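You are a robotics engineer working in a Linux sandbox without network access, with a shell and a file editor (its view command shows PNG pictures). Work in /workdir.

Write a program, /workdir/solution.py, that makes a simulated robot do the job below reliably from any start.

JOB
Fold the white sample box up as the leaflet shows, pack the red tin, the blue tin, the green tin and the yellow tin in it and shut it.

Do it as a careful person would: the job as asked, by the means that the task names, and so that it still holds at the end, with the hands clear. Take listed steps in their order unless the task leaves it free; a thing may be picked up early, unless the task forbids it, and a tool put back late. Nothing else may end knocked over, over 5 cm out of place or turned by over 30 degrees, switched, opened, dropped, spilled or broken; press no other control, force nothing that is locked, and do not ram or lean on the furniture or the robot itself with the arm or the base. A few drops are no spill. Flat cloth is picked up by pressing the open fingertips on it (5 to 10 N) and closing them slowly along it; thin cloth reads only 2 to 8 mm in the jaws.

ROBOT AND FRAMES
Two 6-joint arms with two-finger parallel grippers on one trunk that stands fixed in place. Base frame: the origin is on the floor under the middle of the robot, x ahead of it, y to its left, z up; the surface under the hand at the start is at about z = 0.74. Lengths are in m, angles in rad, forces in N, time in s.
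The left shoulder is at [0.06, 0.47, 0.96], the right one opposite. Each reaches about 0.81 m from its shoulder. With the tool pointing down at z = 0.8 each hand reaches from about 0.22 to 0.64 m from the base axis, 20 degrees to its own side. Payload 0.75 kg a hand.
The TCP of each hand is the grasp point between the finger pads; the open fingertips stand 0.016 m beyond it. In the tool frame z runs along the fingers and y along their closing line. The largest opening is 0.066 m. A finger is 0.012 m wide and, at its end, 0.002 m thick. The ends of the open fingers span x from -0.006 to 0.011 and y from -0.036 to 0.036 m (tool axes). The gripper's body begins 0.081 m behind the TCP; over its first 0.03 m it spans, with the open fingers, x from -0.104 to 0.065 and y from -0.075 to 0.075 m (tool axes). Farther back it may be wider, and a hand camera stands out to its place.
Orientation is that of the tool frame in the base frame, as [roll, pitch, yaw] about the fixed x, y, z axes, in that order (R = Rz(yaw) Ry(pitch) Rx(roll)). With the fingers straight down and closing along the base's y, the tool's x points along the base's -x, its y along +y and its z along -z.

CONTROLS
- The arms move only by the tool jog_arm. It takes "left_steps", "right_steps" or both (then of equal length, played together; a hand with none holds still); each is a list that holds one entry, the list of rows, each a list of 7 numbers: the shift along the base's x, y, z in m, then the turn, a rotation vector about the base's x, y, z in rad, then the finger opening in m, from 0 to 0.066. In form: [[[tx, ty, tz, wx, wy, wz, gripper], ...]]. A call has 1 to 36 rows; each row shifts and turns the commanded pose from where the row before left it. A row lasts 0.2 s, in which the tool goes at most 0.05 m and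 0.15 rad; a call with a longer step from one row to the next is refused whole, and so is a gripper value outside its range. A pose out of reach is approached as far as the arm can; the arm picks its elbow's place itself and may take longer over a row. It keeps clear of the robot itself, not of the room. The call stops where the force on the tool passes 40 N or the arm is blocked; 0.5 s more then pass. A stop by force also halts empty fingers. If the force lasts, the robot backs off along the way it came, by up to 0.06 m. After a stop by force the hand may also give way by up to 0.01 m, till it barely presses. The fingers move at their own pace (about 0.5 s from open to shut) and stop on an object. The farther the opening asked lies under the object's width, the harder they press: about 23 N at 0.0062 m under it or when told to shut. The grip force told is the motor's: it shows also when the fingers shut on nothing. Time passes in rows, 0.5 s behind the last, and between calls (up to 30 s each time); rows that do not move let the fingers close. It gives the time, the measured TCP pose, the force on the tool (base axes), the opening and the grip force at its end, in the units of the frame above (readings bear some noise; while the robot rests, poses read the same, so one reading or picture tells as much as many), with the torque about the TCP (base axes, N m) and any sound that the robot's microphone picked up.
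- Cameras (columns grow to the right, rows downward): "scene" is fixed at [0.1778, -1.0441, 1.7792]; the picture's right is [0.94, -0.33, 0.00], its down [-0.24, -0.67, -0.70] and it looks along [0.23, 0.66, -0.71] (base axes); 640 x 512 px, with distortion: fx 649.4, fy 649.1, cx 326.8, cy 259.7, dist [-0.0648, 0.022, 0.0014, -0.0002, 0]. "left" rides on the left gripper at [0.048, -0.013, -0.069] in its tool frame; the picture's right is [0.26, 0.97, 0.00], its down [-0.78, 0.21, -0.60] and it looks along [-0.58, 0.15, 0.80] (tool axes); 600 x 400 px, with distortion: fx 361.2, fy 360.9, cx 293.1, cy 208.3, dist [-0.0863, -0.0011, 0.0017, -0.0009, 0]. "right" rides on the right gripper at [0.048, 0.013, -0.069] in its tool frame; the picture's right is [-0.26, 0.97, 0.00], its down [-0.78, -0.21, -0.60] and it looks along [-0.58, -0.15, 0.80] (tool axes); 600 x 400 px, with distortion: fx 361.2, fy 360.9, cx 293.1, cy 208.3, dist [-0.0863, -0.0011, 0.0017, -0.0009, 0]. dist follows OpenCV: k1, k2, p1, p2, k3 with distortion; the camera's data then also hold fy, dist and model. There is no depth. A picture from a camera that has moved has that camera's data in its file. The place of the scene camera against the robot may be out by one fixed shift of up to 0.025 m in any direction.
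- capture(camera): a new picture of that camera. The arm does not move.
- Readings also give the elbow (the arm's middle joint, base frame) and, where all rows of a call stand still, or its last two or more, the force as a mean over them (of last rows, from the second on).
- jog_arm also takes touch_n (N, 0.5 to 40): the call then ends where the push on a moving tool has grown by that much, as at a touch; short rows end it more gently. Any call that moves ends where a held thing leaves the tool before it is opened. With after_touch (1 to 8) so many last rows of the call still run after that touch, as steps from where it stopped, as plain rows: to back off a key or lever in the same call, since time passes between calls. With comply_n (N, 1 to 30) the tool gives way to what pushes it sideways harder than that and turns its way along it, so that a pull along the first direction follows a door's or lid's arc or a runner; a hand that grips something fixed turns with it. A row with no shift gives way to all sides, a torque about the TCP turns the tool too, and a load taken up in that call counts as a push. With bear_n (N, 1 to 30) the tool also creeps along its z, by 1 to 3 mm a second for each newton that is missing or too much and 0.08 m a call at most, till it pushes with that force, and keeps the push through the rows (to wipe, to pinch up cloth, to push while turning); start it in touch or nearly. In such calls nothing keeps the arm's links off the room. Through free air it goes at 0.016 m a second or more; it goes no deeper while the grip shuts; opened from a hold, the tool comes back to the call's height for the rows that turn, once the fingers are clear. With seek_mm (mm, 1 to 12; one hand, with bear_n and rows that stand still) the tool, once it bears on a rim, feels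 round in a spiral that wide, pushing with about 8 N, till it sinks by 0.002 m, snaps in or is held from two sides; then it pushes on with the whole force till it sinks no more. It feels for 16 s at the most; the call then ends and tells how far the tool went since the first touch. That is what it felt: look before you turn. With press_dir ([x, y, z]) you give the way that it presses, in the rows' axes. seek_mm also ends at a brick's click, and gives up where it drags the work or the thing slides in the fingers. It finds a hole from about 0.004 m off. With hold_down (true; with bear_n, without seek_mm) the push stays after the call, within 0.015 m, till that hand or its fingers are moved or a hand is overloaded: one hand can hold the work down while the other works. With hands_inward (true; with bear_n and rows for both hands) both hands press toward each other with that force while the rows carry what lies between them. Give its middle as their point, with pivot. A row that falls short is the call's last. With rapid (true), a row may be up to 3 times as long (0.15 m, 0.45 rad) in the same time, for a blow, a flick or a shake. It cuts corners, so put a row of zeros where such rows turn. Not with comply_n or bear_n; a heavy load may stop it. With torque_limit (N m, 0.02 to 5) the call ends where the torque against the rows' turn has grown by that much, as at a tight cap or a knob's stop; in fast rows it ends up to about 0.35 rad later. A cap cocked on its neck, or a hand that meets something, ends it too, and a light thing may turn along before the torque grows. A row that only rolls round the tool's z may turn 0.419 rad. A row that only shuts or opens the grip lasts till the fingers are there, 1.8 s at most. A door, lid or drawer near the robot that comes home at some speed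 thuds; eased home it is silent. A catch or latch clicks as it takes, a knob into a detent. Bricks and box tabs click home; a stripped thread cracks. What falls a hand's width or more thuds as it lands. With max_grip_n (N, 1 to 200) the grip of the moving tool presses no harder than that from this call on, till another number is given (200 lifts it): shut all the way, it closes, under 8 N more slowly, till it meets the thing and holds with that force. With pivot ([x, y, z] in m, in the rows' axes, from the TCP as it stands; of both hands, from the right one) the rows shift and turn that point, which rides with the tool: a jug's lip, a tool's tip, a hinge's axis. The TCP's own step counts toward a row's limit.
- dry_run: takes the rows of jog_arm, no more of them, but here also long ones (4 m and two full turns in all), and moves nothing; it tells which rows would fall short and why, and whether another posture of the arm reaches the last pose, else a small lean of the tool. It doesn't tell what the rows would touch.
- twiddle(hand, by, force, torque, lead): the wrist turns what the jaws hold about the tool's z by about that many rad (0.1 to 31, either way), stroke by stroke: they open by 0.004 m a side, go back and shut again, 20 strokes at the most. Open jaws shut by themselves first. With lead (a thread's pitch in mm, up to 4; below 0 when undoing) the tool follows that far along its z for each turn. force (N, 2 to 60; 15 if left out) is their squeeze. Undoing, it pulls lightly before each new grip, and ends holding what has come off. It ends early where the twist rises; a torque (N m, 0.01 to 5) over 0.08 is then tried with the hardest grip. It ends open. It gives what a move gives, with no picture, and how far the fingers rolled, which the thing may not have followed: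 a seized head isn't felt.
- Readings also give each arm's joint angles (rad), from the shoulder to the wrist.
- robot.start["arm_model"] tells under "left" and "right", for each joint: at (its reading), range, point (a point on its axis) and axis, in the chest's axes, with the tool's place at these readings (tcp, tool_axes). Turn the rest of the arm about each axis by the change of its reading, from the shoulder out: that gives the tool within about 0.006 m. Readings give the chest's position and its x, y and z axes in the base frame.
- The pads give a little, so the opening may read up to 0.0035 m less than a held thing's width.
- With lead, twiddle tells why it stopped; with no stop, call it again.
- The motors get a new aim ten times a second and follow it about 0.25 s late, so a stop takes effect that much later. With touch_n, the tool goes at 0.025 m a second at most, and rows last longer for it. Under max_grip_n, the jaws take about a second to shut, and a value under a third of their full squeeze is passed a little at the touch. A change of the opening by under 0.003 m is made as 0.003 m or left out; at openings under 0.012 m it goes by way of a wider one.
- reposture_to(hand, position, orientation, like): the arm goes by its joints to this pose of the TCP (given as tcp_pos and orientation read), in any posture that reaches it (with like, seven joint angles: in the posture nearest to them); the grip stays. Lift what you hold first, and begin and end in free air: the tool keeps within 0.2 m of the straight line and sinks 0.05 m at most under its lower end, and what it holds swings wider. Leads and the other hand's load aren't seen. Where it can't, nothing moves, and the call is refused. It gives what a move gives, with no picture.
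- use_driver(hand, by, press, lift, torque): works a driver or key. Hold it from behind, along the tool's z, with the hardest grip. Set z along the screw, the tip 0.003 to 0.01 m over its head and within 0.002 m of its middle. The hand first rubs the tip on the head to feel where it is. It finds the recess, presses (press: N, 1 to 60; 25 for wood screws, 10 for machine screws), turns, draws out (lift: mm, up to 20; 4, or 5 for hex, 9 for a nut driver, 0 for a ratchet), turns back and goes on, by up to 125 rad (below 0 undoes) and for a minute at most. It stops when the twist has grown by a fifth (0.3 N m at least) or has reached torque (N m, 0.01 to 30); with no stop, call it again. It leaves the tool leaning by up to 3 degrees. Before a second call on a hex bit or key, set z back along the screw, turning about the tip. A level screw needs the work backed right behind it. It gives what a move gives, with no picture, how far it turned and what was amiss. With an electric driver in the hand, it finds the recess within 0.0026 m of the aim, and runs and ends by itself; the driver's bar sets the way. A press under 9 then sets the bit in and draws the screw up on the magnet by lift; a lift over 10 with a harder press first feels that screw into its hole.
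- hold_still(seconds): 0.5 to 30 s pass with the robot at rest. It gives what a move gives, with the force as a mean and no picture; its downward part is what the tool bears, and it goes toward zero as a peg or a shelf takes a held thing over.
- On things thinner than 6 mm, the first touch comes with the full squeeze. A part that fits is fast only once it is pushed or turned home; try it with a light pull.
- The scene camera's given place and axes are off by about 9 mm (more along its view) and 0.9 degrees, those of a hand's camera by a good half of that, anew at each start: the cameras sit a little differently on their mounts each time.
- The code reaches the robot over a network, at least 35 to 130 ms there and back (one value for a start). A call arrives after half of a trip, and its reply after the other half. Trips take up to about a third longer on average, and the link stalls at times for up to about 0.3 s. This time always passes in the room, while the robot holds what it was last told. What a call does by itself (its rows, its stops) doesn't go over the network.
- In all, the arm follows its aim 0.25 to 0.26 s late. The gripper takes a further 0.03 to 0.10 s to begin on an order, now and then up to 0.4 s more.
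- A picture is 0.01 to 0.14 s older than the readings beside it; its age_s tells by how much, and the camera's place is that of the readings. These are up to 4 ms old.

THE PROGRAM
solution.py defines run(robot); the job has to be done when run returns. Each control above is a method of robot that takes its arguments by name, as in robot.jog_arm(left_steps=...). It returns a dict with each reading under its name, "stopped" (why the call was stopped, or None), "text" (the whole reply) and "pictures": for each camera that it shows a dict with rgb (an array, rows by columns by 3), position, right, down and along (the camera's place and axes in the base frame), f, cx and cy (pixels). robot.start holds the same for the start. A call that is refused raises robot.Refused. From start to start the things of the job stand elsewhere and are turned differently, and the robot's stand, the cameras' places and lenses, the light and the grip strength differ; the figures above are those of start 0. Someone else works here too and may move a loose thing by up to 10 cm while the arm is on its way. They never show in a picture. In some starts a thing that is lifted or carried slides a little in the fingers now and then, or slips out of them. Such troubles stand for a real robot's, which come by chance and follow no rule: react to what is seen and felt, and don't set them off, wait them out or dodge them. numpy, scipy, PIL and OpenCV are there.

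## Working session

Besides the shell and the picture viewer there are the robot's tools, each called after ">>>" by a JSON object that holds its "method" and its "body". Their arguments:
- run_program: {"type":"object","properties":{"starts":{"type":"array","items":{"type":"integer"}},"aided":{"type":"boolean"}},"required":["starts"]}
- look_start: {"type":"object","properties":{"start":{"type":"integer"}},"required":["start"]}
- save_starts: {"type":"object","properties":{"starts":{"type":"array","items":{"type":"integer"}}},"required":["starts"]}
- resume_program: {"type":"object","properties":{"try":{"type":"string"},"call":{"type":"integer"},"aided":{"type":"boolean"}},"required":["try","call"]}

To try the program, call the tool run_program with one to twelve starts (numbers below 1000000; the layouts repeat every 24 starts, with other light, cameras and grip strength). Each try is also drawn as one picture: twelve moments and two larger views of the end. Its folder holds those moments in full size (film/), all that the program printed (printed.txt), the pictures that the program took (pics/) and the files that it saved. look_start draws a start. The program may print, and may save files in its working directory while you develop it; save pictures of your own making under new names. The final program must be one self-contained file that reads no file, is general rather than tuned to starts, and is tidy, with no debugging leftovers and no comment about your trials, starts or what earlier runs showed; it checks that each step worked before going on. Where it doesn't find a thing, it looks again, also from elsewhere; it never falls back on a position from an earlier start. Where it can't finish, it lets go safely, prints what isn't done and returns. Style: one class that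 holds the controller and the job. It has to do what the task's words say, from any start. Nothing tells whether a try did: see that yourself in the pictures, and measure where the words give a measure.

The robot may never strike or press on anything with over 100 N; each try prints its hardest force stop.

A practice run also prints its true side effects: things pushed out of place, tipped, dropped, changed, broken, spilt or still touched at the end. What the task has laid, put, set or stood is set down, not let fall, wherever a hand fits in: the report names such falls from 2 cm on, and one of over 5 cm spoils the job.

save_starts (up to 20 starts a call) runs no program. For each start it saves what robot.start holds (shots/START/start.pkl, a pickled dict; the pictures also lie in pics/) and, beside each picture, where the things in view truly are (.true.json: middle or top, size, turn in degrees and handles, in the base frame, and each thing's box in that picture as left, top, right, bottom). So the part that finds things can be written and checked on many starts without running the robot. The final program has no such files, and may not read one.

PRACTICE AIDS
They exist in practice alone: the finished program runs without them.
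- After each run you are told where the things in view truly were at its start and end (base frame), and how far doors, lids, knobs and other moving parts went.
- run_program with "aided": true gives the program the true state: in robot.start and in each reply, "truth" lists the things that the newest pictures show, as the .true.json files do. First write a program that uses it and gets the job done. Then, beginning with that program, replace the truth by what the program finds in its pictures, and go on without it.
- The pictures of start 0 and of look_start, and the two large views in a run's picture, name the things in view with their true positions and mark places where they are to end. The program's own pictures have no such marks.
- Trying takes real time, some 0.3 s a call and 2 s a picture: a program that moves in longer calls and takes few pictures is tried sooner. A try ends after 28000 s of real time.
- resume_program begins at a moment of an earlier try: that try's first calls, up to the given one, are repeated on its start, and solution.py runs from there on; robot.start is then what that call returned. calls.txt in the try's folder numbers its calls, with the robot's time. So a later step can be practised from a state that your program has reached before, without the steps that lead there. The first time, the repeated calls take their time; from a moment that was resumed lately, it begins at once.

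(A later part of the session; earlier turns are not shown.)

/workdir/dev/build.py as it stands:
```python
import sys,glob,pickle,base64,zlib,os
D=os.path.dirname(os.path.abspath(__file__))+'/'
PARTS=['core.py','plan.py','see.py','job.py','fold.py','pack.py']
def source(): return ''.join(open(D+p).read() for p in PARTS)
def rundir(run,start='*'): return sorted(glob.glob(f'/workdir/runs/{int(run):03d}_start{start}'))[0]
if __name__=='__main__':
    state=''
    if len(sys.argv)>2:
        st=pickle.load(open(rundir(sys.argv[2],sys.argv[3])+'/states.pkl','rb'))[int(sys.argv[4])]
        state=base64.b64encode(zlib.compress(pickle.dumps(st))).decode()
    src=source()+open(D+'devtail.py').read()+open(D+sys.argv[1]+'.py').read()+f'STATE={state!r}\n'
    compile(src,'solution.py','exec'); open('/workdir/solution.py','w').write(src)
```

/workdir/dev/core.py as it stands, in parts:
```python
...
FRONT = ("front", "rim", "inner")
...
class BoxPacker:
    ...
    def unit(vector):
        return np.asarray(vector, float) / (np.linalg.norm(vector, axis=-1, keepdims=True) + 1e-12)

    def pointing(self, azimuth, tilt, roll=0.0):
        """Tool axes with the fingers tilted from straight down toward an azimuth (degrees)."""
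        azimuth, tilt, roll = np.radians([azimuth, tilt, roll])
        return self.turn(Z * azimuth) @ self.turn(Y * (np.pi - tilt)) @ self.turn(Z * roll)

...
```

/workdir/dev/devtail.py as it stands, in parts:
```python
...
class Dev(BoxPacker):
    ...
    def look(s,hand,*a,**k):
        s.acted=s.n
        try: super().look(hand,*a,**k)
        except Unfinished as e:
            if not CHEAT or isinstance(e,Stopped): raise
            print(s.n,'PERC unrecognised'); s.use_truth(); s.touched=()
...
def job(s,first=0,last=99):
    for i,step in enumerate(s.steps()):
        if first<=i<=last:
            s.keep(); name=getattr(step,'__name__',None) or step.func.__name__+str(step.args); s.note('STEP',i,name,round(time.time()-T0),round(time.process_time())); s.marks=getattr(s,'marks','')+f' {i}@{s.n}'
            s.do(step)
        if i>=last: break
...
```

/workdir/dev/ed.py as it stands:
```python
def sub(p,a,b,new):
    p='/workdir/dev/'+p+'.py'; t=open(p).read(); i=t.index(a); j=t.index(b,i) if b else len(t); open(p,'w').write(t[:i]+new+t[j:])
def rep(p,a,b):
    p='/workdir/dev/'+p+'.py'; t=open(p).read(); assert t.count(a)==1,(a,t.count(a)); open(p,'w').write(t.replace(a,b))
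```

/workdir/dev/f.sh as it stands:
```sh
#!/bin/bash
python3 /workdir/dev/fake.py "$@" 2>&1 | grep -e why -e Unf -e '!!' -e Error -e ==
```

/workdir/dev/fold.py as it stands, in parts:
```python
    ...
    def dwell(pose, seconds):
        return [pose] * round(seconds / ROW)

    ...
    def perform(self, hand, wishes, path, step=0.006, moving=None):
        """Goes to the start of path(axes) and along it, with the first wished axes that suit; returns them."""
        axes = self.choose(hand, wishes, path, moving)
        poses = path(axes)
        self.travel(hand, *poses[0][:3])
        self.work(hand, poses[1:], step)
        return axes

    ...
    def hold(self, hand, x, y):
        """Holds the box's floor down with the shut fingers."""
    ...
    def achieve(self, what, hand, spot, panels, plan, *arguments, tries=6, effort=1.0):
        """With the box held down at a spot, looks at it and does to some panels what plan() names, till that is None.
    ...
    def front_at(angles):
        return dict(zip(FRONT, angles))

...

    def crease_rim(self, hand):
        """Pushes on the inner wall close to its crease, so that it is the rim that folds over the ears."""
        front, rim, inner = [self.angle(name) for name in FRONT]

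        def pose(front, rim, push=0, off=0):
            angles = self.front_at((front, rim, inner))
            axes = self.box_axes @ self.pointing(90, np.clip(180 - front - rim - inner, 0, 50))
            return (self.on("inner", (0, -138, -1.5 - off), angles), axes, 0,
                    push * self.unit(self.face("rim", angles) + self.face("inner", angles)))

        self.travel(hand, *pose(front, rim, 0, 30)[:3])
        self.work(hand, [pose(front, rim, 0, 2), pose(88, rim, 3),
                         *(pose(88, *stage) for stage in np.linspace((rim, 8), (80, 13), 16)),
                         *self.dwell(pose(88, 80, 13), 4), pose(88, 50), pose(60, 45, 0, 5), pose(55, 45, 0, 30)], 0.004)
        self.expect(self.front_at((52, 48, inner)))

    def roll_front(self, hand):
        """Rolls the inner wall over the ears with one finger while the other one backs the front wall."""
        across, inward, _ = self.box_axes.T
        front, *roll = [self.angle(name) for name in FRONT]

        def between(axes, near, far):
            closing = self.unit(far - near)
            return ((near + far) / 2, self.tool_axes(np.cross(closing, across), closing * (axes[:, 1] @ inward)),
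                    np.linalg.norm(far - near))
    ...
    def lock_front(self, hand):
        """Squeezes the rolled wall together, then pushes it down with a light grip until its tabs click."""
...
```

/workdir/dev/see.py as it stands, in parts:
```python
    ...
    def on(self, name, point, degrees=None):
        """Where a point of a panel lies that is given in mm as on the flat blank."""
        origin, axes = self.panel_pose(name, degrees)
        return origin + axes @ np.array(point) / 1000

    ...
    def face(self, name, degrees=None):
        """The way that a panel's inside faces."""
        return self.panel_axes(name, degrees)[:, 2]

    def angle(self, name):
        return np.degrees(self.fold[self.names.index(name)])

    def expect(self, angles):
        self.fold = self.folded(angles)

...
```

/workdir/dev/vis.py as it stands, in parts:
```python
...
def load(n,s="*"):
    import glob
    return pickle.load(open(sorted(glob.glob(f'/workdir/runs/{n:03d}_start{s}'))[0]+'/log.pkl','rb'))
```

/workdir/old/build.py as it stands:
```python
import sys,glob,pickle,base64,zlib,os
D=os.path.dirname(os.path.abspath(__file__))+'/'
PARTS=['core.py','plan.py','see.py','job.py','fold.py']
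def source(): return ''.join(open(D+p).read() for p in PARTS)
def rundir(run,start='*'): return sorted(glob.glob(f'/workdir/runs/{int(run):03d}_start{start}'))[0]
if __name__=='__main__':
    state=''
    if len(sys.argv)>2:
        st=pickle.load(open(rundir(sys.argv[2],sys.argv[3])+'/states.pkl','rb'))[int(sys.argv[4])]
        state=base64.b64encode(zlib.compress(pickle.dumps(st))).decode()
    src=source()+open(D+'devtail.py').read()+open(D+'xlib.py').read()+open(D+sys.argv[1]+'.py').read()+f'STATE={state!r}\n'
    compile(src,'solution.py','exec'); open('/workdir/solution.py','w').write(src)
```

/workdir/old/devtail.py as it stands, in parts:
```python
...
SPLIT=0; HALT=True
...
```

```bash
cd /workdir; cat runs/071_start79/pics/000_left.json | cut -c1-60; cat > dev/xa.py <<'E'
def exp(s):
    global CHEAT,MAXSTOP; CHEAT=False; MAXSTOP=10
    roll,flap=s.roll_front,s.fold_flap; cnt=[0,0]
    def r(hand):
        global SPLIT
        cnt[0]+=1; SPLIT=3*(cnt[0]>1)
        try: return roll(hand)
        finally: SPLIT=0
    def fold_flap():
        cnt[1]+=1
        if cnt[1]>1: return flap()
        s.achieve("flap","left",(0,12),("back","lid","flap"),lambda: s.twist_flap if s.angle("flap")<45 else None)
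    Dev.roll_front=lambda s,h:r(h)
    if np.abs(np.array(s.robot.start['pictures']['left']['position'])-P79).max()<3e-4: print('no push'); Dev.fold_flap=lambda s:fold_flap()
    job(s)
E
python3 - <<'E'
import json
p=json.load(open('/workdir/runs/071_start79/pics/000_left.json'))['position']
open('/workdir/dev/xa.py','a').write(f'P79={p}\n')
E
cat > dev/xc.py <<'E'
def exp(s):
    job(s,0,10); s.hold('left',0,50)
    for a in ((52,0,51),(45,5,30),(60,25,70)):
        s.expect(s.front_at(a)); s.look('right',FRONT); n=s.n
        global SPLIT; SPLIT=1; s.crease_rim('right'); SPLIT=0; s.look('right',FRONT); s.lock_front('right'); print('==',n,s.n)
E
python3 dev/build.py xc; dev/f.sh; python3 dev/build.py xa; dev/f.sh
```

```text
{"position": [0.3068, 0.0023, 1.0638], "right": [-0.2538, 0.
   !! arm gap -0.01 239
   !! arm gap -0.011 240
   !! arm gap -0.01 241
   !! arm gap -0.009 242
   !! arm gap -0.01 243
   !! arm gap -0.011 244
   !! arm gap -0.013 245
   !! arm gap -0.014 246
   !! arm gap -0.016 247
   !! arm gap -0.016 248
   !! arm gap -0.016 249
   !! arm gap -0.016 250
   !! arm gap -0.016 251
   !! arm gap -0.016 252
   !! arm gap -0.016 253
   !! arm gap -0.016 254
   !! arm gap -0.016 255
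   !! arm gap -0.016 256
   !! arm gap -0.016 257
   !! arm gap -0.016 258
   !! arm gap -0.016 259
   !! arm gap -0.016 260
   !! arm gap -0.016 261
   !! arm gap -0.016 262
   !! arm gap -0.016 263
   !! arm gap -0.016 264
   !! arm gap -0.016 265
   !! arm gap -0.016 266
   !! arm gap -0.016 267
   !! arm gap -0.01 268
== 229 281
   !! arm gap -0.004 296
   !! arm gap -0.011 297
   !! arm gap -0.01 298
   !! arm gap -0.009 299
   !! arm gap -0.011 300
   !! arm gap -0.012 301
   !! arm gap -0.012 302
   !! arm gap -0.012 303
   !! arm gap -0.012 304
   !! arm gap -0.012 305
   !! arm gap -0.012 306
   !! arm gap -0.012 307
   !! arm gap -0.012 308
   !! arm gap -0.012 309
   !! arm gap -0.012 310
   !! arm gap -0.012 311
   !! arm gap -0.012 312
   !! arm gap -0.012 313
   !! arm gap -0.012 314
   !! arm gap -0.012 315
   !! arm gap -0.012 316
   !! arm gap -0.012 317
   !! arm gap -0.012 318
   !! arm gap -0.012 319
   !! arm gap -0.012 320
   !! arm gap -0.012 321
== 283 335
   !! arm gap -0.01 339
   !! arm gap -0.01 340
   !! arm gap -0.01 341
   !! arm gap -0.009 342
   !! arm gap -0.009 343
   !! arm gap -0.008 344
   !! arm gap -0.009 345
   !! arm gap -0.01 346
   !! arm gap -0.011 347
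   !! arm gap -0.012 348
   !! arm gap -0.013 349
   !! arm gap -0.014 350
   !! arm gap -0.015 351
   !! arm gap -0.016 352
   !! arm gap -0.017 353
   !! arm gap -0.018 354
   !! arm gap -0.019 355
   !! arm gap -0.019 356
   !! arm gap -0.019 357
   !! arm gap -0.019 358
   !! arm gap -0.019 359
   !! arm gap -0.019 360
   !! arm gap -0.019 361
   !! arm gap -0.019 362
   !! arm gap -0.019 363
   !! arm gap -0.019 364
   !! arm gap -0.019 365
   !! arm gap -0.019 366
   !! arm gap -0.019 367
   !! arm gap -0.019 368
   !! arm gap -0.019 369
   !! arm gap -0.019 370
   !! arm gap -0.019 371
   !! arm gap -0.019 372
   !! arm gap -0.019 373
   !! arm gap -0.019 374
   !! arm gap -0.019 375
   !! arm gap -0.011 376
== 337 389
==  0@0 1@31 2@33 3@92 4@110 5@121 6@145 7@162 8@181 9@191 10@210 389 867
==  0@0 1@31 2@33 3@92 4@110 5@121 6@145 7@162 8@181 9@191 10@210 11@220 12@257 13@292 14@310 15@327 16@345 17@348 18@366 19@383 20@401 21@419 22@443 444 1319
```

```bash
cd /workdir; cat > /tmp/e.py <<'E'
import sys; sys.path.insert(0,'/workdir/dev')
from ed import *
sub('fold','    def crease_rim(self, hand):','    def roll_front(','''    def crease_rim(self, hand):
        """Pushes on the inner wall close to its crease, so that it is the rim that folds over the ears."""
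        *now, inner = [self.angle(name) for name in FRONT]

        def pose(axes, front, rim, push=0, off=0):
            angles = self.front_at((front, rim, inner))
            return (self.on("inner", (0, -138, -1.5 - off), angles), axes, 0,
                    push * self.unit(self.face("rim", angles) + self.face("inner", angles)))

        def path(axes):
            return [pose(axes, *now, 0, 30), pose(axes, *now, 0, 2), pose(axes, 88, now[1], 3),
                    *(pose(axes, 88, *stage) for stage in np.linspace((now[1], 8), (80, 13), 16)),
                    *self.dwell(pose(axes, 88, 80, 13), 4), pose(axes, 88, 50), pose(axes, 60, 45, 0, 5),
                    pose(axes, 55, 45, 0, 30)]

        self.perform(hand, [self.box_axes @ self.pointing(90, tilt, 90) for tilt in (25, 30, 35, 40)], path, 0.004)
        self.expect(self.front_at((52, 48, inner)))

''')
E
python3 /tmp/e.py; python3 dev/build.py xc; dev/f.sh | head; python3 dev/build.py xa; dev/f.sh
```

```text
== 229 281
== 283 335
== 337 389
==  0@0 1@31 2@33 3@92 4@110 5@121 6@145 7@162 8@181 9@191 10@210 389 876
==  0@0 1@31 2@33 3@92 4@110 5@121 6@145 7@162 8@181 9@191 10@210 11@220 12@257 13@292 14@310 15@327 16@345 17@348 18@366 19@383 20@401 21@419 22@443 444 1319
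```

```bash
cd /workdir; grep -c "no push" solution.py
```

```text
1
```

>>> {"method": "run_program", "body": {"starts": [79,91,94,73,75,76,78,80,81,93], "aided": true}}

```text
start 79: the program ran to its end; ended at 1748 s after 494 calls; force stops 0; side effects: none; picture: runs/072_start79/film.png
truly, at the start (base frame, m): white sample box middle [0.433, 0.073, 0.741], turned 1.0 degrees; red tin middle [0.402, -0.24, 0.754], turned -100.0 degrees; white sample box inside top [0.433, 0.074, 0.743], turned 1.0 degrees; blue tin middle [0.48, -0.237, 0.754], turned -91.0 degrees; green tin middle [0.557, -0.234, 0.754], turned -82.0 degrees; yellow tin middle [0.635, -0.23, 0.754], turned -73.0 degrees; white sample box left front ear middle [0.324, -0.032, 0.741], turned to -0.0 degrees (shut 90.0, open 0.0); white sample box left side middle [0.321, 0.07, 0.741], turned to 0.0 degrees (shut 90.0, open 0.0); white sample box front wall middle [0.435, -0.029, 0.741], turned to -0.0 degrees (shut 90.0, open 0.0); white sample box wall top middle [0.436, -0.051, 0.741], turned to -0.0 degrees (shut 90.0, open 0.0); white sample box inner wall middle [0.436, -0.074, 0.741], turned to -0.0 degrees (shut 90.0, open 0.0); white sample box left back ear middle [0.319, 0.171, 0.741], turned to 0.0 degrees (shut 90.0, open 0.0); white sample box back wall middle [0.43, 0.174, 0.741], turned to -0.0 degrees (shut 90.0, open 0.0); white sample box right front ear middle [0.546, -0.027, 0.741], turned to -0.0 degrees (shut 90.0, open 0.0); white sample box right side middle [0.544, 0.075, 0.741], turned to 0.0 degrees (shut 90.0, open 0.0); green cloth middle [0.51, -0.414, 0.758], its own corners [[0.488, -0.306, 0.741], [0.493, -0.423, 0.745], [0.501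, -0.579, 0.741], [0.6, -0.345, 0.741]], 38% lying open
truly, at the end (base frame, m): white sample box middle [0.399, 0.004, 0.741], turned 2.0 degrees; white sample box inside top [0.399, 0.005, 0.743], turned 2.0 degrees; green cloth middle [0.51, -0.414, 0.758], its own corners [[0.488, -0.306, 0.741], [0.493, -0.423, 0.745], [0.501, -0.579, 0.741], [0.6, -0.345, 0.741]], 38% lying open; folded blue t-shirt middle [0.536, 0.523, 0.769], turned -89.0 degrees; tin carrier middle [0.519, -0.235, 0.743], turned -88.0 degrees; folded blue t-shirt middle [0.542, 0.527, 0.749], turned -91.0 degrees; white sample box wall top middle [0.402, -0.075, 0.781], turned to 80.7 degrees (shut 90.0, open 0.0); white sample box back wall middle [0.397, 0.086, 0.761], turned to 86.9 degrees (shut 90.0, open 0.0); white sample box front wall middle [0.402, -0.078, 0.761], turned to 89.3 degrees (shut 90.0, open 0.0); white sample box inner wall middle [0.402, -0.071, 0.762], turned to 98.1 degrees (shut 90.0, open 0.0); white sample box lid flap middle [0.401, -0.066, 0.76], turned to 84.4 degrees (shut 90.0, open 0.0)
truly, parts that move: white sample box left front ear turns from 90 (shut) to 0 (open) degrees: -0 at the start, -76.9 to 148.9 on the way, 89.5 at the end; white sample box left side turns from 90 (shut) to 0 (open) degrees: 0 at the start, 0 to 160 on the way, 90 at the end; white sample box front wall turns from 90 (shut) to 0 (open) degrees: -0 at the start, -0.1 to 90.6 on the way, 89.3 at the end; white sample box wall top turns from 90 (shut) to 0 (open) degrees: -0 at the start, -0 to 97.9 on the way, 80.7 at the end; white sample box inner wall turns from 90 (shut) to 0 (open) degrees: -0 at the start, -0 to 109 on the way, 98.1 at the end; white sample box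 left back ear turns from 90 (shut) to 0 (open) degrees: 0 at the start, -76.9 to 148.7 on the way, 89.3 at the end; white sample box back wall turns from 90 (shut) to 0 (open) degrees: -0 at the start, -0 to 90.6 on the way, 86.9 at the end; white sample box right front ear turns from 90 (shut) to 0 (open) degrees: -0 at the start, -65.3 to 147.8 on the way, 89.5 at the end
no push
282 heard click, click
395 STOP row 4 (right hand): the held thing left the tool;
 0@0 1@31 2@37 3@98 4@127 5@138 6@170 7@187 8@206 9@216 10@235 11@245 12@289 13@329 14@352 15@372 16@384 17@387 18@416 19@433 20@451 21@469 22@493
494  box [399, 4, 741] y2 t0 feL=90 sL?=90 front=89 rim=81 inner=98 beL=89 back=87 feR?=90 sR?=90 flap?=84 wL?=95 lid?=95 wR?=95 beR?=89
== end @494 t=1748

start 91: the program ran to its end; ended at 1613 s after 474 calls; force stops 0; side effects: none; picture: runs/072_start91/film.png
truly, at the start (base frame, m): white sample box middle [0.467, 0.016, 0.741], turned -5.0 degrees; red tin middle [0.403, -0.217, 0.754], turned -105.0 degrees; white sample box inside top [0.467, 0.017, 0.743], turned -5.0 degrees; blue tin middle [0.481, -0.221, 0.754], turned -96.0 degrees; green tin middle [0.558, -0.225, 0.754], turned -87.0 degrees; yellow tin middle [0.636, -0.229, 0.754], turned -78.0 degrees; green cloth middle [0.51, -0.414, 0.758], its own corners [[0.488, -0.306, 0.741], [0.493, -0.423, 0.745], [0.501, -0.579, 0.741], [0.6, -0.346, 0.741]], 38% lying open; tin carrier middle [0.52, -0.223, 0.743], turned -93.0 degrees; white sample box inner wall middle [0.455, -0.13, 0.741], turned to 0.0 degrees (shut 90.0, open 0.0); white sample box left side middle [0.357, 0.025, 0.741], turned to 0.0 degrees (shut 90.0, open 0.0); white sample box wall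 top middle [0.457, -0.108, 0.741], turned to -0.0 degrees (shut 90.0, open 0.0); white sample box left back ear middle [0.365, 0.125, 0.741], turned to 0.0 degrees (shut 90.0, open 0.0); white sample box left front ear middle [0.348, -0.077, 0.741], turned to 0.0 degrees (shut 90.0, open 0.0); white sample box front wall middle [0.459, -0.085, 0.741], turned to -0.0 degrees (shut 90.0, open 0.0); white sample box right front ear middle [0.569, -0.096, 0.741], turned to 0.0 degrees (shut 90.0, open 0.0); white sample box back wall middle [0.476, 0.117, 0.741], turned to -0.0 degrees (shut 90.0, open 0.0)
truly, at the end (base frame, m): white sample box inside top [0.388, -0.003, 0.743], turned -1.0 degrees; green cloth middle [0.51, -0.414, 0.758], its own corners [[0.488, -0.306, 0.741], [0.493, -0.423, 0.745], [0.501, -0.579, 0.741], [0.6, -0.346, 0.741]], 38% lying open; folded blue t-shirt middle [0.537, 0.522, 0.769], turned -89.0 degrees; folded blue t-shirt middle [0.542, 0.527, 0.749], turned -91.0 degrees; tin carrier middle [0.52, -0.223, 0.743], turned -93.0 degrees; white sample box wall top middle [0.386, -0.083, 0.781], turned to 80.5 degrees (shut 90.0, open 0.0); white sample box back wall middle [0.389, 0.078, 0.761], turned to 86.9 degrees (shut 90.0, open 0.0); white sample box front wall middle [0.386, -0.086, 0.761], turned to 89.3 degrees (shut 90.0, open 0.0); white sample box inner wall middle [0.387, -0.079, 0.762], turned to 98.3 degrees (shut 90.0, open 0.0); white sample box lid flap middle [0.387, -0.075, 0.762], turned to 85.0 degrees (shut 90.0, open 0.0)
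truly, parts that move: white sample box inner wall turns from 90 (shut) to 0 (open) degrees: 0 at the start, 0 to 100.4 on the way, 98.3 at the end; white sample box left side turns from 90 (shut) to 0 (open) degrees: 0 at the start, 0 to 159.7 on the way, 90.1 at the end; white sample box wall top turns from 90 (shut) to 0 (open) degrees: -0 at the start, -0 to 98.1 on the way, 80.5 at the end; white sample box left back ear turns from 90 (shut) to 0 (open) degrees: 0 at the start, -75.8 to 149.4 on the way, 89.3 at the end; white sample box left front ear turns from 90 (shut) to 0 (open) degrees: 0 at the start, -72.3 to 147.9 on the way, 89.5 at the end; white sample box front wall turns from 90 (shut) to 0 (open) degrees: -0 at the start, -0.1 to 90.4 on the way, 89.3 at the end; white sample box right front ear turns from 90 (shut) to 0 (open) degrees: 0 at the start, -64.5 to 148.9 on the way, 89.5 at the end; white sample box back wall turns from 90 (shut) to 0 (open) degrees: -0 at the start, -0.1 to 90.7 on the way, 86.9 at the end
272 heard click, click
 0@0 1@32 2@38 3@99 4@118 5@129 6@154 7@173 8@192 9@202 10@221 11@231 12@281 13@320 14@338 15@356 16@375 17@378 18@396 19@413 20@431 21@449 22@473
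474  box [388, -4, 741] y-1 t0 inner=98 sL?=90 rim=80 beL=89 feL=90 front=89 feR?=90 back=87 wL?=98 flap?=85 lid?=94 beR?=89 wR?=97 sR?=90
== end @474 t=1613

start 94: the program ran to its end; ended at 1784 s after 500 calls; force stops 0; side effects: none; picture: runs/072_start94/film.png
truly, at the start (base frame, m): white sample box middle [0.439, 0.02, 0.745], turned -29.0 degrees; red tin middle [0.296, -0.242, 0.754], turned -108.0 degrees; white sample box inside top [0.44, 0.021, 0.746], turned -29.0 degrees; blue tin middle [0.373, -0.25, 0.754], turned -99.0 degrees; green tin middle [0.451, -0.259, 0.754], turned -90.0 degrees; yellow tin middle [0.528, -0.267, 0.754], turned -81.0 degrees; tin carrier middle [0.412, -0.255, 0.743], turned -96.0 degrees; green cloth middle [0.46, -0.464, 0.758], its own corners [[0.438, -0.356, 0.741], [0.443, -0.473, 0.745], [0.451, -0.629, 0.741], [0.55, -0.396, 0.741]], 38% lying open; white sample box right front ear middle [0.487, -0.123, 0.746], turned to -0.0 degrees (shut 90.0, open 0.0); white sample box left front ear middle [0.292, -0.017, 0.742], turned to 0.4 degrees (shut 90.0, open 0.0); white sample box left side middle [0.341, 0.073, 0.743], turned to 0.1 degrees (shut 90.0, open 0.0); white sample box inner wall middle [0.368, -0.109, 0.743], turned to 0.0 degrees (shut 90.0, open 0.0); white sample box wall top middle [0.379, -0.089, 0.743], turned to 0.0 degrees (shut 90.0, open 0.0); white sample box front wall middle [0.39, -0.069, 0.744], turned to 0.1 degrees (shut 90.0, open 0.0); white sample box left back ear middle [0.39, 0.161, 0.744], turned to -0.0 degrees (shut 90.0, open 0.0); white sample box back wall middle [0.488, 0.108, 0.745], turned to -1.2 degrees (shut 90.0, open 0.0)
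truly, at the end (base frame, m): white sample box inside top [0.396, -0.006, 0.743], turned 0.0 degrees; folded blue t-shirt middle [0.487, 0.473, 0.769], turned -89.0 degrees; green cloth middle [0.46, -0.464, 0.758], its own corners [[0.438, -0.356, 0.741], [0.443, -0.473, 0.745], [0.451, -0.629, 0.741], [0.55, -0.396, 0.741]], 38% lying open; tin carrier middle [0.412, -0.254, 0.743], turned -96.0 degrees; folded blue t-shirt middle [0.492, 0.477, 0.749], turned -91.0 degrees; white sample box wall top middle [0.396, -0.086, 0.781], turned to 80.3 degrees (shut 90.0, open 0.0); white sample box front wall middle [0.396, -0.089, 0.761], turned to 89.3 degrees (shut 90.0, open 0.0); white sample box inner wall middle [0.396, -0.082, 0.763], turned to 98.5 degrees (shut 90.0, open 0.0); white sample box lid flap middle [0.396, -0.078, 0.762], turned to 85.0 degrees (shut 90.0, open 0.0); white sample box back wall middle [0.397, 0.075, 0.761], turned to 86.9 degrees (shut 90.0, open 0.0)
truly, parts that move: white sample box right front ear turns from 90 (shut) to 0 (open) degrees: -0 at the start, -65.3 to 148.7 on the way, 89.5 at the end; white sample box left front ear turns from 90 (shut) to 0 (open) degrees: 0.4 at the start, -75.7 to 148.1 on the way, 89.5 at the end; white sample box left side turns from 90 (shut) to 0 (open) degrees: 0.1 at the start, 0.1 to 159.6 on the way, 90.1 at the end; white sample box inner wall turns from 90 (shut) to 0 (open) degrees: 0 at the start, 0 to 106.8 on the way, 98.5 at the end; white sample box wall top turns from 90 (shut) to 0 (open) degrees: 0 at the start, 0 to 95.5 on the way, 80.3 at the end; white sample box front wall turns from 90 (shut) to 0 (open) degrees: 0.1 at the start, -0.1 to 90.2 on the way, 89.3 at the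 end; white sample box left back ear turns from 90 (shut) to 0 (open) degrees: -0 at the start, -75.7 to 148.2 on the way, 89.3 at the end; white sample box back wall turns from 90 (shut) to 0 (open) degrees: -1.2 at the start, -1.4 to 90.7 on the way, 86.9 at the end
289 heard click, click
 0@0 1@33 2@35 3@122 4@146 5@157 6@182 7@199 8@218 9@228 10@247 11@257 12@296 13@338 14@362 15@380 16@401 17@404 18@422 19@439 20@457 21@475 22@499
500  box [396, -8, 741] y0 t0 feR?=90 feL=90 sL?=90 inner=98 rim=80 front=89 beL=89 back?=87 wL?=87 flap=85 lid?=94 wR?=98 beR?=89 sR?=90
== end @500 t=1784

start 73: the program ran to its end; ended at 1540 s after 452 calls; force stops 0; side effects: none; picture: runs/072_start73/film.png
truly, at the start (base frame, m): white sample box middle [0.413, -0.017, 0.741], turned 22.0 degrees; red tin middle [0.554, -0.224, 0.754], turned 93.0 degrees; white sample box inside top [0.412, -0.015, 0.743], turned 22.0 degrees; blue tin middle [0.478, -0.244, 0.754], turned 102.0 degrees; green tin middle [0.403, -0.264, 0.754], turned 111.0 degrees; yellow tin middle [0.328, -0.284, 0.754], turned 120.0 degrees; green cloth middle [0.46, -0.464, 0.758], its own corners [[0.438, -0.356, 0.741], [0.443, -0.473, 0.745], [0.451, -0.629, 0.741], [0.55, -0.395, 0.741]], 38% lying open; white sample box left back ear middle [0.273, 0.036, 0.741], turned to 0.0 degrees (shut 90.0, open 0.0); white sample box left side middle [0.31, -0.058, 0.741], turned to 0.0 degrees (shut 90.0, open 0.0); white sample box back wall middle [0.375, 0.077, 0.741], turned to -0.0 degrees (shut 90.0, open 0.0); tin carrier middle [0.441, -0.254, 0.743], turned 105.0 degrees; white sample box left lid wing middle [0.244, 0.131, 0.741], turned to 0.0 degrees (shut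 90.0, open 0.0); white sample box lid middle [0.34, 0.167, 0.741], turned to -0.0 degrees (shut 90.0, open 0.0); white sample box left front ear middle [0.348, -0.153, 0.741], turned to 0.0 degrees (shut 90.0, open 0.0); white sample box right back ear middle [0.479, 0.118, 0.741], turned to 0.0 degrees (shut 90.0, open 0.0); white sample box front wall middle [0.45, -0.111, 0.741], turned to -0.0 degrees (shut 90.0, open 0.0)
truly, at the end (base frame, m): white sample box inside top [0.407, -0.009, 0.743], turned 2.0 degrees; folded blue t-shirt middle [0.486, 0.473, 0.769], turned -89.0 degrees; green cloth middle [0.46, -0.464, 0.758], its own corners [[0.438, -0.356, 0.741], [0.443, -0.473, 0.745], [0.451, -0.629, 0.741], [0.55, -0.395, 0.741]], 38% lying open; folded blue t-shirt middle [0.492, 0.477, 0.749], turned -91.0 degrees; tin carrier middle [0.441, -0.254, 0.743], turned 105.0 degrees; white sample box wall top middle [0.411, -0.089, 0.781], turned to 80.9 degrees (shut 90.0, open 0.0); white sample box front wall middle [0.411, -0.092, 0.761], turned to 89.3 degrees (shut 90.0, open 0.0); white sample box inner wall middle [0.411, -0.085, 0.762], turned to 97.9 degrees (shut 90.0, open 0.0); white sample box lid flap middle [0.411, -0.08, 0.759], turned to 84.2 degrees (shut 90.0, open 0.0); white sample box back wall middle [0.404, 0.072, 0.761], turned to 86.9 degrees (shut 90.0, open 0.0)
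truly, parts that move: white sample box left back ear turns from 90 (shut) to 0 (open) degrees: 0 at the start, -75.3 to 149.3 on the way, 89.3 at the end; white sample box left side turns from 90 (shut) to 0 (open) degrees: 0 at the start, 0 to 159.5 on the way, 90.1 at the end; white sample box back wall turns from 90 (shut) to 0 (open) degrees: -0 at the start, -0 to 90.7 on the way, 86.9 at the end; white sample box left lid wing turns from 90 (shut) to 0 (open) degrees: 0 at the start, 0 to 162.6 on the way, 90.5 at the end; white sample box lid turns from 90 (shut) to 0 (open) degrees: -0 at the start, -0 to 95.2 on the way, 95.2 at the end; white sample box left front ear turns from 90 (shut) to 0 (open) degrees: 0 at the start, -75.3 to 148.6 on the way, 89.5 at the end; white sample box right back ear turns from 90 (shut) to 0 (open) degrees: 0 at the start, -69.7 to 148.3 on the way, 89.3 at the end; white sample box front wall turns from 90 (shut) to 0 (open) degrees: -0 at the start, -0.1 to 90.4 on the way, 89.3 at the end
256 heard click, click
 0@0 1@34 2@36 3@96 4@113 5@124 6@148 7@165 8@183 9@193 10@212 11@222 12@263 13@298 14@316 15@333 16@352 17@355 18@375 19@392 20@410 21@427 22@451
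452  box [407, -10, 741] y2 t0 beL?=89 sL?=90 back=87 wL?=90 lid?=95 feL=90 beR?=89 front=89 flap=84 wR?=94 inner=98 sR?=90 feR?=90 rim=81
== end @452 t=1540

start 75: the program ran to its end; ended at 1590 s after 464 calls; force stops 1, the hardest at 40 N; side effects: none; picture: runs/072_start75/film.png
truly, at the start (base frame, m): white sample box middle [0.464, 0.0, 0.741], turned -13.0 degrees; red tin middle [0.367, -0.243, 0.754], turned -102.0 degrees; white sample box inside top [0.464, 0.002, 0.743], turned -13.0 degrees; blue tin middle [0.445, -0.242, 0.754], turned -93.0 degrees; green tin middle [0.523, -0.242, 0.754], turned -84.0 degrees; yellow tin middle [0.601, -0.241, 0.754], turned -75.0 degrees; white sample box left side middle [0.355, 0.024, 0.741], turned to 0.0 degrees (shut 90.0, open 0.0); white sample box left back ear middle [0.378, 0.122, 0.741], turned to 0.0 degrees (shut 90.0, open 0.0); white sample box left front ear middle [0.334, -0.076, 0.741], turned to 0.0 degrees (shut 90.0, open 0.0); white sample box back wall middle [0.486, 0.099, 0.741], turned to -0.0 degrees (shut 90.0, open 0.0); white sample box front wall middle [0.442, -0.099, 0.741], turned to -0.0 degrees (shut 90.0, open 0.0); white sample box wall top middle [0.437, -0.121, 0.741], turned to 0.0 degrees (shut 90.0, open 0.0); white sample box inner wall middle [0.432, -0.143, 0.741], turned to 0.0 degrees (shut 90.0, open 0.0); white sample box left lid wing middle [0.408, 0.217, 0.741], turned to 0.0 degrees (shut 90.0, open 0.0); white sample box lid middle [0.507, 0.193, 0.741], turned to -0.0 degrees (shut 90.0, open 0.0); white sample box right side middle [0.573, -0.024, 0.741], turned to 0.0 degrees (shut 90.0, open 0.0)
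truly, at the end (base frame, m): white sample box inside top [0.399, 0.001, 0.743], turned 0.0 degrees; green cloth middle [0.51, -0.414, 0.758], its own corners [[0.488, -0.306, 0.741], [0.493, -0.423, 0.745], [0.501, -0.579, 0.741], [0.6, -0.346, 0.741]], 38% lying open; tin carrier middle [0.484, -0.242, 0.743], turned -90.0 degrees; folded blue t-shirt middle [0.537, 0.522, 0.769], turned -89.0 degrees; folded blue t-shirt middle [0.542, 0.527, 0.749], turned -91.0 degrees; white sample box wall top middle [0.398, -0.079, 0.781], turned to 79.2 degrees (shut 90.0, open 0.0); white sample box back wall middle [0.399, 0.082, 0.761], turned to 87.0 degrees (shut 90.0, open 0.0); white sample box front wall middle [0.398, -0.082, 0.761], turned to 89.4 degrees (shut 90.0, open 0.0); white sample box inner wall middle [0.398, -0.075, 0.763], turned to 99.6 degrees (shut 90.0, open 0.0); white sample box lid flap middle [0.399, -0.071, 0.759], turned to 84.2 degrees (shut 90.0, open 0.0)
truly, parts that move: white sample box left side turns from 90 (shut) to 0 (open) degrees: 0 at the start, 0 to 159.8 on the way, 90 at the end; white sample box left back ear turns from 90 (shut) to 0 (open) degrees: 0 at the start, -76.2 to 149.4 on the way, 89.3 at the end; white sample box left front ear turns from 90 (shut) to 0 (open) degrees: 0 at the start, -76.3 to 148.4 on the way, 89.5 at the end; white sample box back wall turns from 90 (shut) to 0 (open) degrees: -0 at the start, -0.1 to 90.7 on the way, 87 at the end; white sample box front wall turns from 90 (shut) to 0 (open) degrees: -0 at the start, -0 to 90.7 on the way, 89.4 at the end; white sample box wall top turns from 90 (shut) to 0 (open) degrees: 0 at the start, 0 to 97.8 on the way, 79.2 at the end; white sample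 box inner wall turns from 90 (shut) to 0 (open) degrees: 0 at the start, 0 to 110 on the way, 99.6 at the end; white sample box left lid wing turns from 90 (shut) to 0 (open) degrees: 0 at the start, 0 to 157.9 on the way, 89 at the end
263 heard click, click
264 STOP row 2 (right hand): the force on the tool passed 
 0@0 1@31 2@33 3@99 4@116 5@127 6@152 7@169 8@188 9@198 10@217 11@227 12@271 13@310 14@328 15@346 16@365 17@368 18@386 19@403 20@421 21@439 22@463
464  box [399, 0, 741] y0 t0 sL?=90 beL=89 feL=90 back=87 front=89 rim=79 inner=100 wL?=89 lid?=95 sR?=90 flap?=84 beR?=89 wR?=99 feR?=90
== end @464 t=1590

start 76: the program ran to its end; ended at 1510 s after 453 calls; force stops 0; side effects: none; picture: runs/072_start76/film.png
truly, at the start (base frame, m): white sample box middle [0.351, 0.042, 0.741], turned -1.0 degrees; red tin middle [0.317, -0.244, 0.754], turned -99.0 degrees; white sample box inside top [0.351, 0.044, 0.743], turned -1.0 degrees; blue tin middle [0.395, -0.24, 0.754], turned -90.0 degrees; green tin middle [0.473, -0.236, 0.754], turned -81.0 degrees; yellow tin middle [0.551, -0.232, 0.754], turned -72.0 degrees; tin carrier middle [0.434, -0.238, 0.743], turned -87.0 degrees; green cloth middle [0.46, -0.414, 0.758], its own corners [[0.438, -0.306, 0.741], [0.443, -0.423, 0.745], [0.451, -0.579, 0.741], [0.55, -0.346, 0.741]], 38% lying open; white sample box left side middle [0.24, 0.044, 0.741], turned to 0.0 degrees (shut 90.0, open 0.0); white sample box left front ear middle [0.238, -0.058, 0.741], turned to 0.0 degrees (shut 90.0, open 0.0); white sample box front wall middle [0.349, -0.059, 0.741], turned to -0.0 degrees (shut 90.0, open 0.0); white sample box wall top middle [0.348, -0.082, 0.741], turned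 to -0.0 degrees (shut 90.0, open 0.0); white sample box inner wall middle [0.348, -0.104, 0.741], turned to -0.0 degrees (shut 90.0, open 0.0); white sample box left back ear middle [0.242, 0.145, 0.741], turned to 0.0 degrees (shut 90.0, open 0.0); white sample box back wall middle [0.353, 0.143, 0.741], turned to -0.0 degrees (shut 90.0, open 0.0); white sample box right side middle [0.462, 0.04, 0.741], turned to 0.0 degrees (shut 90.0, open 0.0)
truly, at the end (base frame, m): white sample box inside top [0.4, 0.003, 0.743], turned 1.0 degrees; green cloth middle [0.46, -0.414, 0.758], its own corners [[0.438, -0.306, 0.741], [0.443, -0.423, 0.745], [0.451, -0.579, 0.741], [0.55, -0.346, 0.741]], 38% lying open; folded blue t-shirt middle [0.487, 0.523, 0.769], turned -89.0 degrees; tin carrier middle [0.434, -0.238, 0.743], turned -87.0 degrees; folded blue t-shirt middle [0.492, 0.527, 0.749], turned -91.0 degrees; white sample box wall top middle [0.401, -0.077, 0.781], turned to 80.6 degrees (shut 90.0, open 0.0); white sample box back wall middle [0.399, 0.084, 0.761], turned to 86.8 degrees (shut 90.0, open 0.0); white sample box front wall middle [0.401, -0.081, 0.761], turned to 89.3 degrees (shut 90.0, open 0.0); white sample box inner wall middle [0.401, -0.074, 0.762], turned to 98.2 degrees (shut 90.0, open 0.0); white sample box lid flap middle [0.401, -0.069, 0.763], turned to 85.5 degrees (shut 90.0, open 0.0); leaflet middle [0.733, -0.335, 0.873], turned -96.0 degrees
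truly, parts that move: white sample box left side turns from 90 (shut) to 0 (open) degrees: 0 at the start, 0 to 159.8 on the way, 90 at the end; white sample box left front ear turns from 90 (shut) to 0 (open) degrees: 0 at the start, -76.2 to 148.7 on the way, 89.5 at the end; white sample box front wall turns from 90 (shut) to 0 (open) degrees: -0 at the start, -0.1 to 90.5 on the way, 89.3 at the end; white sample box wall top turns from 90 (shut) to 0 (open) degrees: -0 at the start, -0 to 97.4 on the way, 80.6 at the end; white sample box inner wall turns from 90 (shut) to 0 (open) degrees: -0 at the start, -0 to 108.9 on the way, 98.2 at the end; white sample box left back ear turns from 90 (shut) to 0 (open) degrees: 0 at the start, -76.2 to 149 on the way, 89.3 at the end; white sample box back wall turns from 90 (shut) to 0 (open) degrees: -0 at the start, -0 to 90.7 on the way, 86.8 at the end; white sample box right side turns from 90 (shut) to 0 (open) degrees: 0 at the start, 0 to 158.1 on the way, 89.8 at the end
257 heard click, click
 0@0 1@33 2@35 3@95 4@112 5@123 6@148 7@165 8@184 9@194 10@213 11@223 12@264 13@299 14@317 15@335 16@354 17@357 18@375 19@392 20@410 21@428 22@452
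453  box [400, 1, 741] y1 t0 sL?=90 feL=90 front=89 rim=81 inner=98 beL=89 back=87 sR?=90 flap?=86 lid?=94 wL?=99 wR?=97 beR?=89 feR?=90
== end @453 t=1510

start 78: the program ran to its end; ended at 1903 s after 519 calls; force stops 2, the hardest at 40 N; side effects: none; picture: runs/072_start78/film.png
truly, at the start (base frame, m): white sample box middle [0.435, 0.024, 0.741], turned 12.0 degrees; red tin middle [0.367, -0.236, 0.754], turned -109.0 degrees; white sample box inside top [0.435, 0.026, 0.743], turned 12.0 degrees; blue tin middle [0.445, -0.246, 0.754], turned -100.0 degrees; green tin middle [0.522, -0.257, 0.754], turned -91.0 degrees; yellow tin middle [0.599, -0.267, 0.754], turned -82.0 degrees; white sample box left side middle [0.326, 0.002, 0.741], turned to 0.0 degrees (shut 90.0, open 0.0); white sample box left back ear middle [0.307, 0.101, 0.741], turned to 0.0 degrees (shut 90.0, open 0.0); white sample box back wall middle [0.415, 0.124, 0.741], turned to -0.0 degrees (shut 90.0, open 0.0); white sample box left front ear middle [0.347, -0.098, 0.741], turned to -0.0 degrees (shut 90.0, open 0.0); white sample box front wall middle [0.456, -0.075, 0.741], turned to -0.0 degrees (shut 90.0, open 0.0); tin carrier middle [0.483, -0.252, 0.743], turned -97.0 degrees; white sample box left lid wing middle [0.296, 0.2, 0.741], turned to 0.0 degrees (shut 90.0, open 0.0); white sample box wall top middle [0.46, -0.097, 0.741], turned to -0.0 degrees (shut 90.0, open 0.0); green cloth middle [0.46, -0.464, 0.758], its own corners [[0.438, -0.356, 0.741], [0.443, -0.473, 0.745], [0.451, -0.629, 0.741], [0.55, -0.396, 0.741]], 38% lying open; white sample box lid middle [0.396, 0.218, 0.741], turned to 0.0 degrees (shut 90.0, open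 0.0)
truly, at the end (base frame, m): white sample box inside top [0.401, -0.001, 0.743], turned 0.0 degrees; folded blue t-shirt middle [0.487, 0.473, 0.769], turned -89.0 degrees; green cloth middle [0.46, -0.464, 0.758], its own corners [[0.438, -0.356, 0.741], [0.443, -0.473, 0.745], [0.451, -0.629, 0.741], [0.55, -0.396, 0.741]], 38% lying open; folded blue t-shirt middle [0.492, 0.477, 0.749], turned -91.0 degrees; tin carrier middle [0.483, -0.252, 0.743], turned -97.0 degrees; white sample box wall top middle [0.401, -0.081, 0.781], turned to 81.9 degrees (shut 90.0, open 0.0); white sample box front wall middle [0.401, -0.084, 0.761], turned to 89.3 degrees (shut 90.0, open 0.0); white sample box back wall middle [0.401, 0.08, 0.761], turned to 86.9 degrees (shut 90.0, open 0.0); white sample box inner wall middle [0.401, -0.077, 0.762], turned to 96.9 degrees (shut 90.0, open 0.0); white sample box lid flap middle [0.401, -0.072, 0.76], turned to 84.3 degrees (shut 90.0, open 0.0)
truly, parts that move: white sample box left side turns from 90 (shut) to 0 (open) degrees: 0 at the start, 0 to 159.9 on the way, 90.2 at the end; white sample box left back ear turns from 90 (shut) to 0 (open) degrees: 0 at the start, -76.5 to 148.3 on the way, 89.3 at the end; white sample box back wall turns from 90 (shut) to 0 (open) degrees: -0 at the start, -0 to 90.7 on the way, 86.9 at the end; white sample box left front ear turns from 90 (shut) to 0 (open) degrees: -0 at the start, -76.5 to 149.5 on the way, 89.5 at the end; white sample box front wall turns from 90 (shut) to 0 (open) degrees: -0 at the start, -0.1 to 90.1 on the way, 89.3 at the end; white sample box left lid wing turns from 90 (shut) to 0 (open) degrees: 0 at the start, 0 to 172 on the way, 90.9 at the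 end; white sample box wall top turns from 90 (shut) to 0 (open) degrees: -0 at the start, -0 to 97.5 on the way, 81.9 at the end; white sample box lid turns from 90 (shut) to 0 (open) degrees: 0 at the start, 0 to 95.2 on the way, 95.2 at the end
111 STOP row 17 (right hand): the force on the tool passed
122 STOP row 9 (right hand): the force on the tool passed 
305 heard click, click
 0@0 1@33 2@40 3@100 4@150 5@161 6@193 7@210 8@229 9@239 10@258 11@268 12@312 13@352 14@376 15@396 16@418 17@421 18@439 19@458 20@476 21@494 22@518
519  box [401, -2, 741] y0 t0 sL?=90 beL=89 back=87 feL=90 front=89 wL?=91 rim=82 lid?=95 inner=97 flap?=84 wR?=92 beR?=89 sR?=90 feR?=90
== end @519 t=1903

start 80: the program ran to its end; ended at 1813 s after 488 calls; force stops 0; side effects: none; picture: runs/072_start80/film.png
truly, at the start (base frame, m): white sample box middle [0.403, -0.034, 0.741], turned 12.0 degrees; red tin middle [0.358, -0.271, 0.754], turned -98.0 degrees; white sample box inside top [0.403, -0.032, 0.743], turned 12.0 degrees; blue tin middle [0.436, -0.266, 0.754], turned -89.0 degrees; green tin middle [0.514, -0.261, 0.754], turned -80.0 degrees; yellow tin middle [0.592, -0.256, 0.754], turned -71.0 degrees; white sample box back wall middle [0.382, 0.065, 0.741], turned to -0.0 degrees (shut 90.0, open 0.0); white sample box left side middle [0.295, -0.058, 0.741], turned to 0.0 degrees (shut 90.0, open 0.0); white sample box left back ear middle [0.274, 0.041, 0.741], turned to 0.0 degrees (shut 90.0, open 0.0); white sample box front wall middle [0.425, -0.133, 0.741], turned to -0.0 degrees (shut 90.0, open 0.0); white sample box left front ear middle [0.317, -0.158, 0.741], turned to 0.0 degrees (shut 90.0, open 0.0); white sample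 box lid middle [0.362, 0.159, 0.741], turned to -0.0 degrees (shut 90.0, open 0.0); white sample box right side middle [0.512, -0.01, 0.741], turned to 0.0 degrees (shut 90.0, open 0.0); white sample box right back ear middle [0.49, 0.088, 0.741], turned to 0.0 degrees (shut 90.0, open 0.0); white sample box left lid wing middle [0.262, 0.14, 0.741], turned to 0.0 degrees (shut 90.0, open 0.0); green cloth middle [0.46, -0.464, 0.758], its own corners [[0.438, -0.356, 0.741], [0.443, -0.473, 0.745], [0.451, -0.629, 0.741], [0.55, -0.395, 0.741]], 38% lying open
truly, at the end (base frame, m): white sample box inside top [0.395, -0.003, 0.743], turned 3.0 degrees; green cloth middle [0.46, -0.464, 0.758], its own corners [[0.438, -0.356, 0.741], [0.443, -0.473, 0.745], [0.451, -0.629, 0.741], [0.55, -0.395, 0.741]], 38% lying open; folded blue t-shirt middle [0.486, 0.473, 0.769], turned -89.0 degrees; folded blue t-shirt middle [0.492, 0.477, 0.749], turned -91.0 degrees; tin carrier middle [0.475, -0.264, 0.743], turned -86.0 degrees; white sample box wall top middle [0.399, -0.083, 0.781], turned to 80.8 degrees (shut 90.0, open 0.0); white sample box front wall middle [0.399, -0.086, 0.761], turned to 89.3 degrees (shut 90.0, open 0.0); white sample box back wall middle [0.39, 0.078, 0.761], turned to 86.9 degrees (shut 90.0, open 0.0); white sample box inner wall middle [0.398, -0.079, 0.762], turned to 98.0 degrees (shut 90.0, open 0.0); white sample box lid flap middle [0.398, -0.075, 0.76], turned to 84.3 degrees (shut 90.0, open 0.0)
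truly, parts that move: white sample box back wall turns from 90 (shut) to 0 (open) degrees: -0 at the start, -0 to 90.7 on the way, 86.9 at the end; white sample box left side turns from 90 (shut) to 0 (open) degrees: 0 at the start, 0 to 160 on the way, 90.1 at the end; white sample box left back ear turns from 90 (shut) to 0 (open) degrees: 0 at the start, -76.9 to 148.4 on the way, 89.3 at the end; white sample box front wall turns from 90 (shut) to 0 (open) degrees: -0 at the start, -0 to 90.4 on the way, 89.3 at the end; white sample box left front ear turns from 90 (shut) to 0 (open) degrees: 0 at the start, -76.9 to 148.3 on the way, 89.5 at the end; white sample box lid turns from 90 (shut) to 0 (open) degrees: -0 at the start, -0 to 95.1 on the way, 95.1 at the end; white sample box right side turns from 90 (shut) to 0 (open) degrees: 0 at the start, 0 to 158.3 on the way, 90.1 at the end; white sample box right back ear turns from 90 (shut) to 0 (open) degrees: 0 at the start, -71.2 to 149.7 on the way, 89.3 at the end
266 heard click, click
 0@0 1@34 2@36 3@96 4@115 5@126 6@151 7@168 8@186 9@196 10@222 11@232 12@275 13@315 14@347 15@367 16@389 17@392 18@410 19@427 20@445 21@463 22@487
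488  box [395, -5, 741] y3 t0 back=87 sL?=90 beL=89 front=89 feL=90 lid?=95 sR?=90 beR?=89 wL?=92 rim=81 flap?=84 inner=98 wR?=94 feR?=90
== end @488 t=1813

start 81: the program ran to its end; ended at 1745 s after 480 calls; force stops 0; side effects: none; picture: runs/072_start81/film.png
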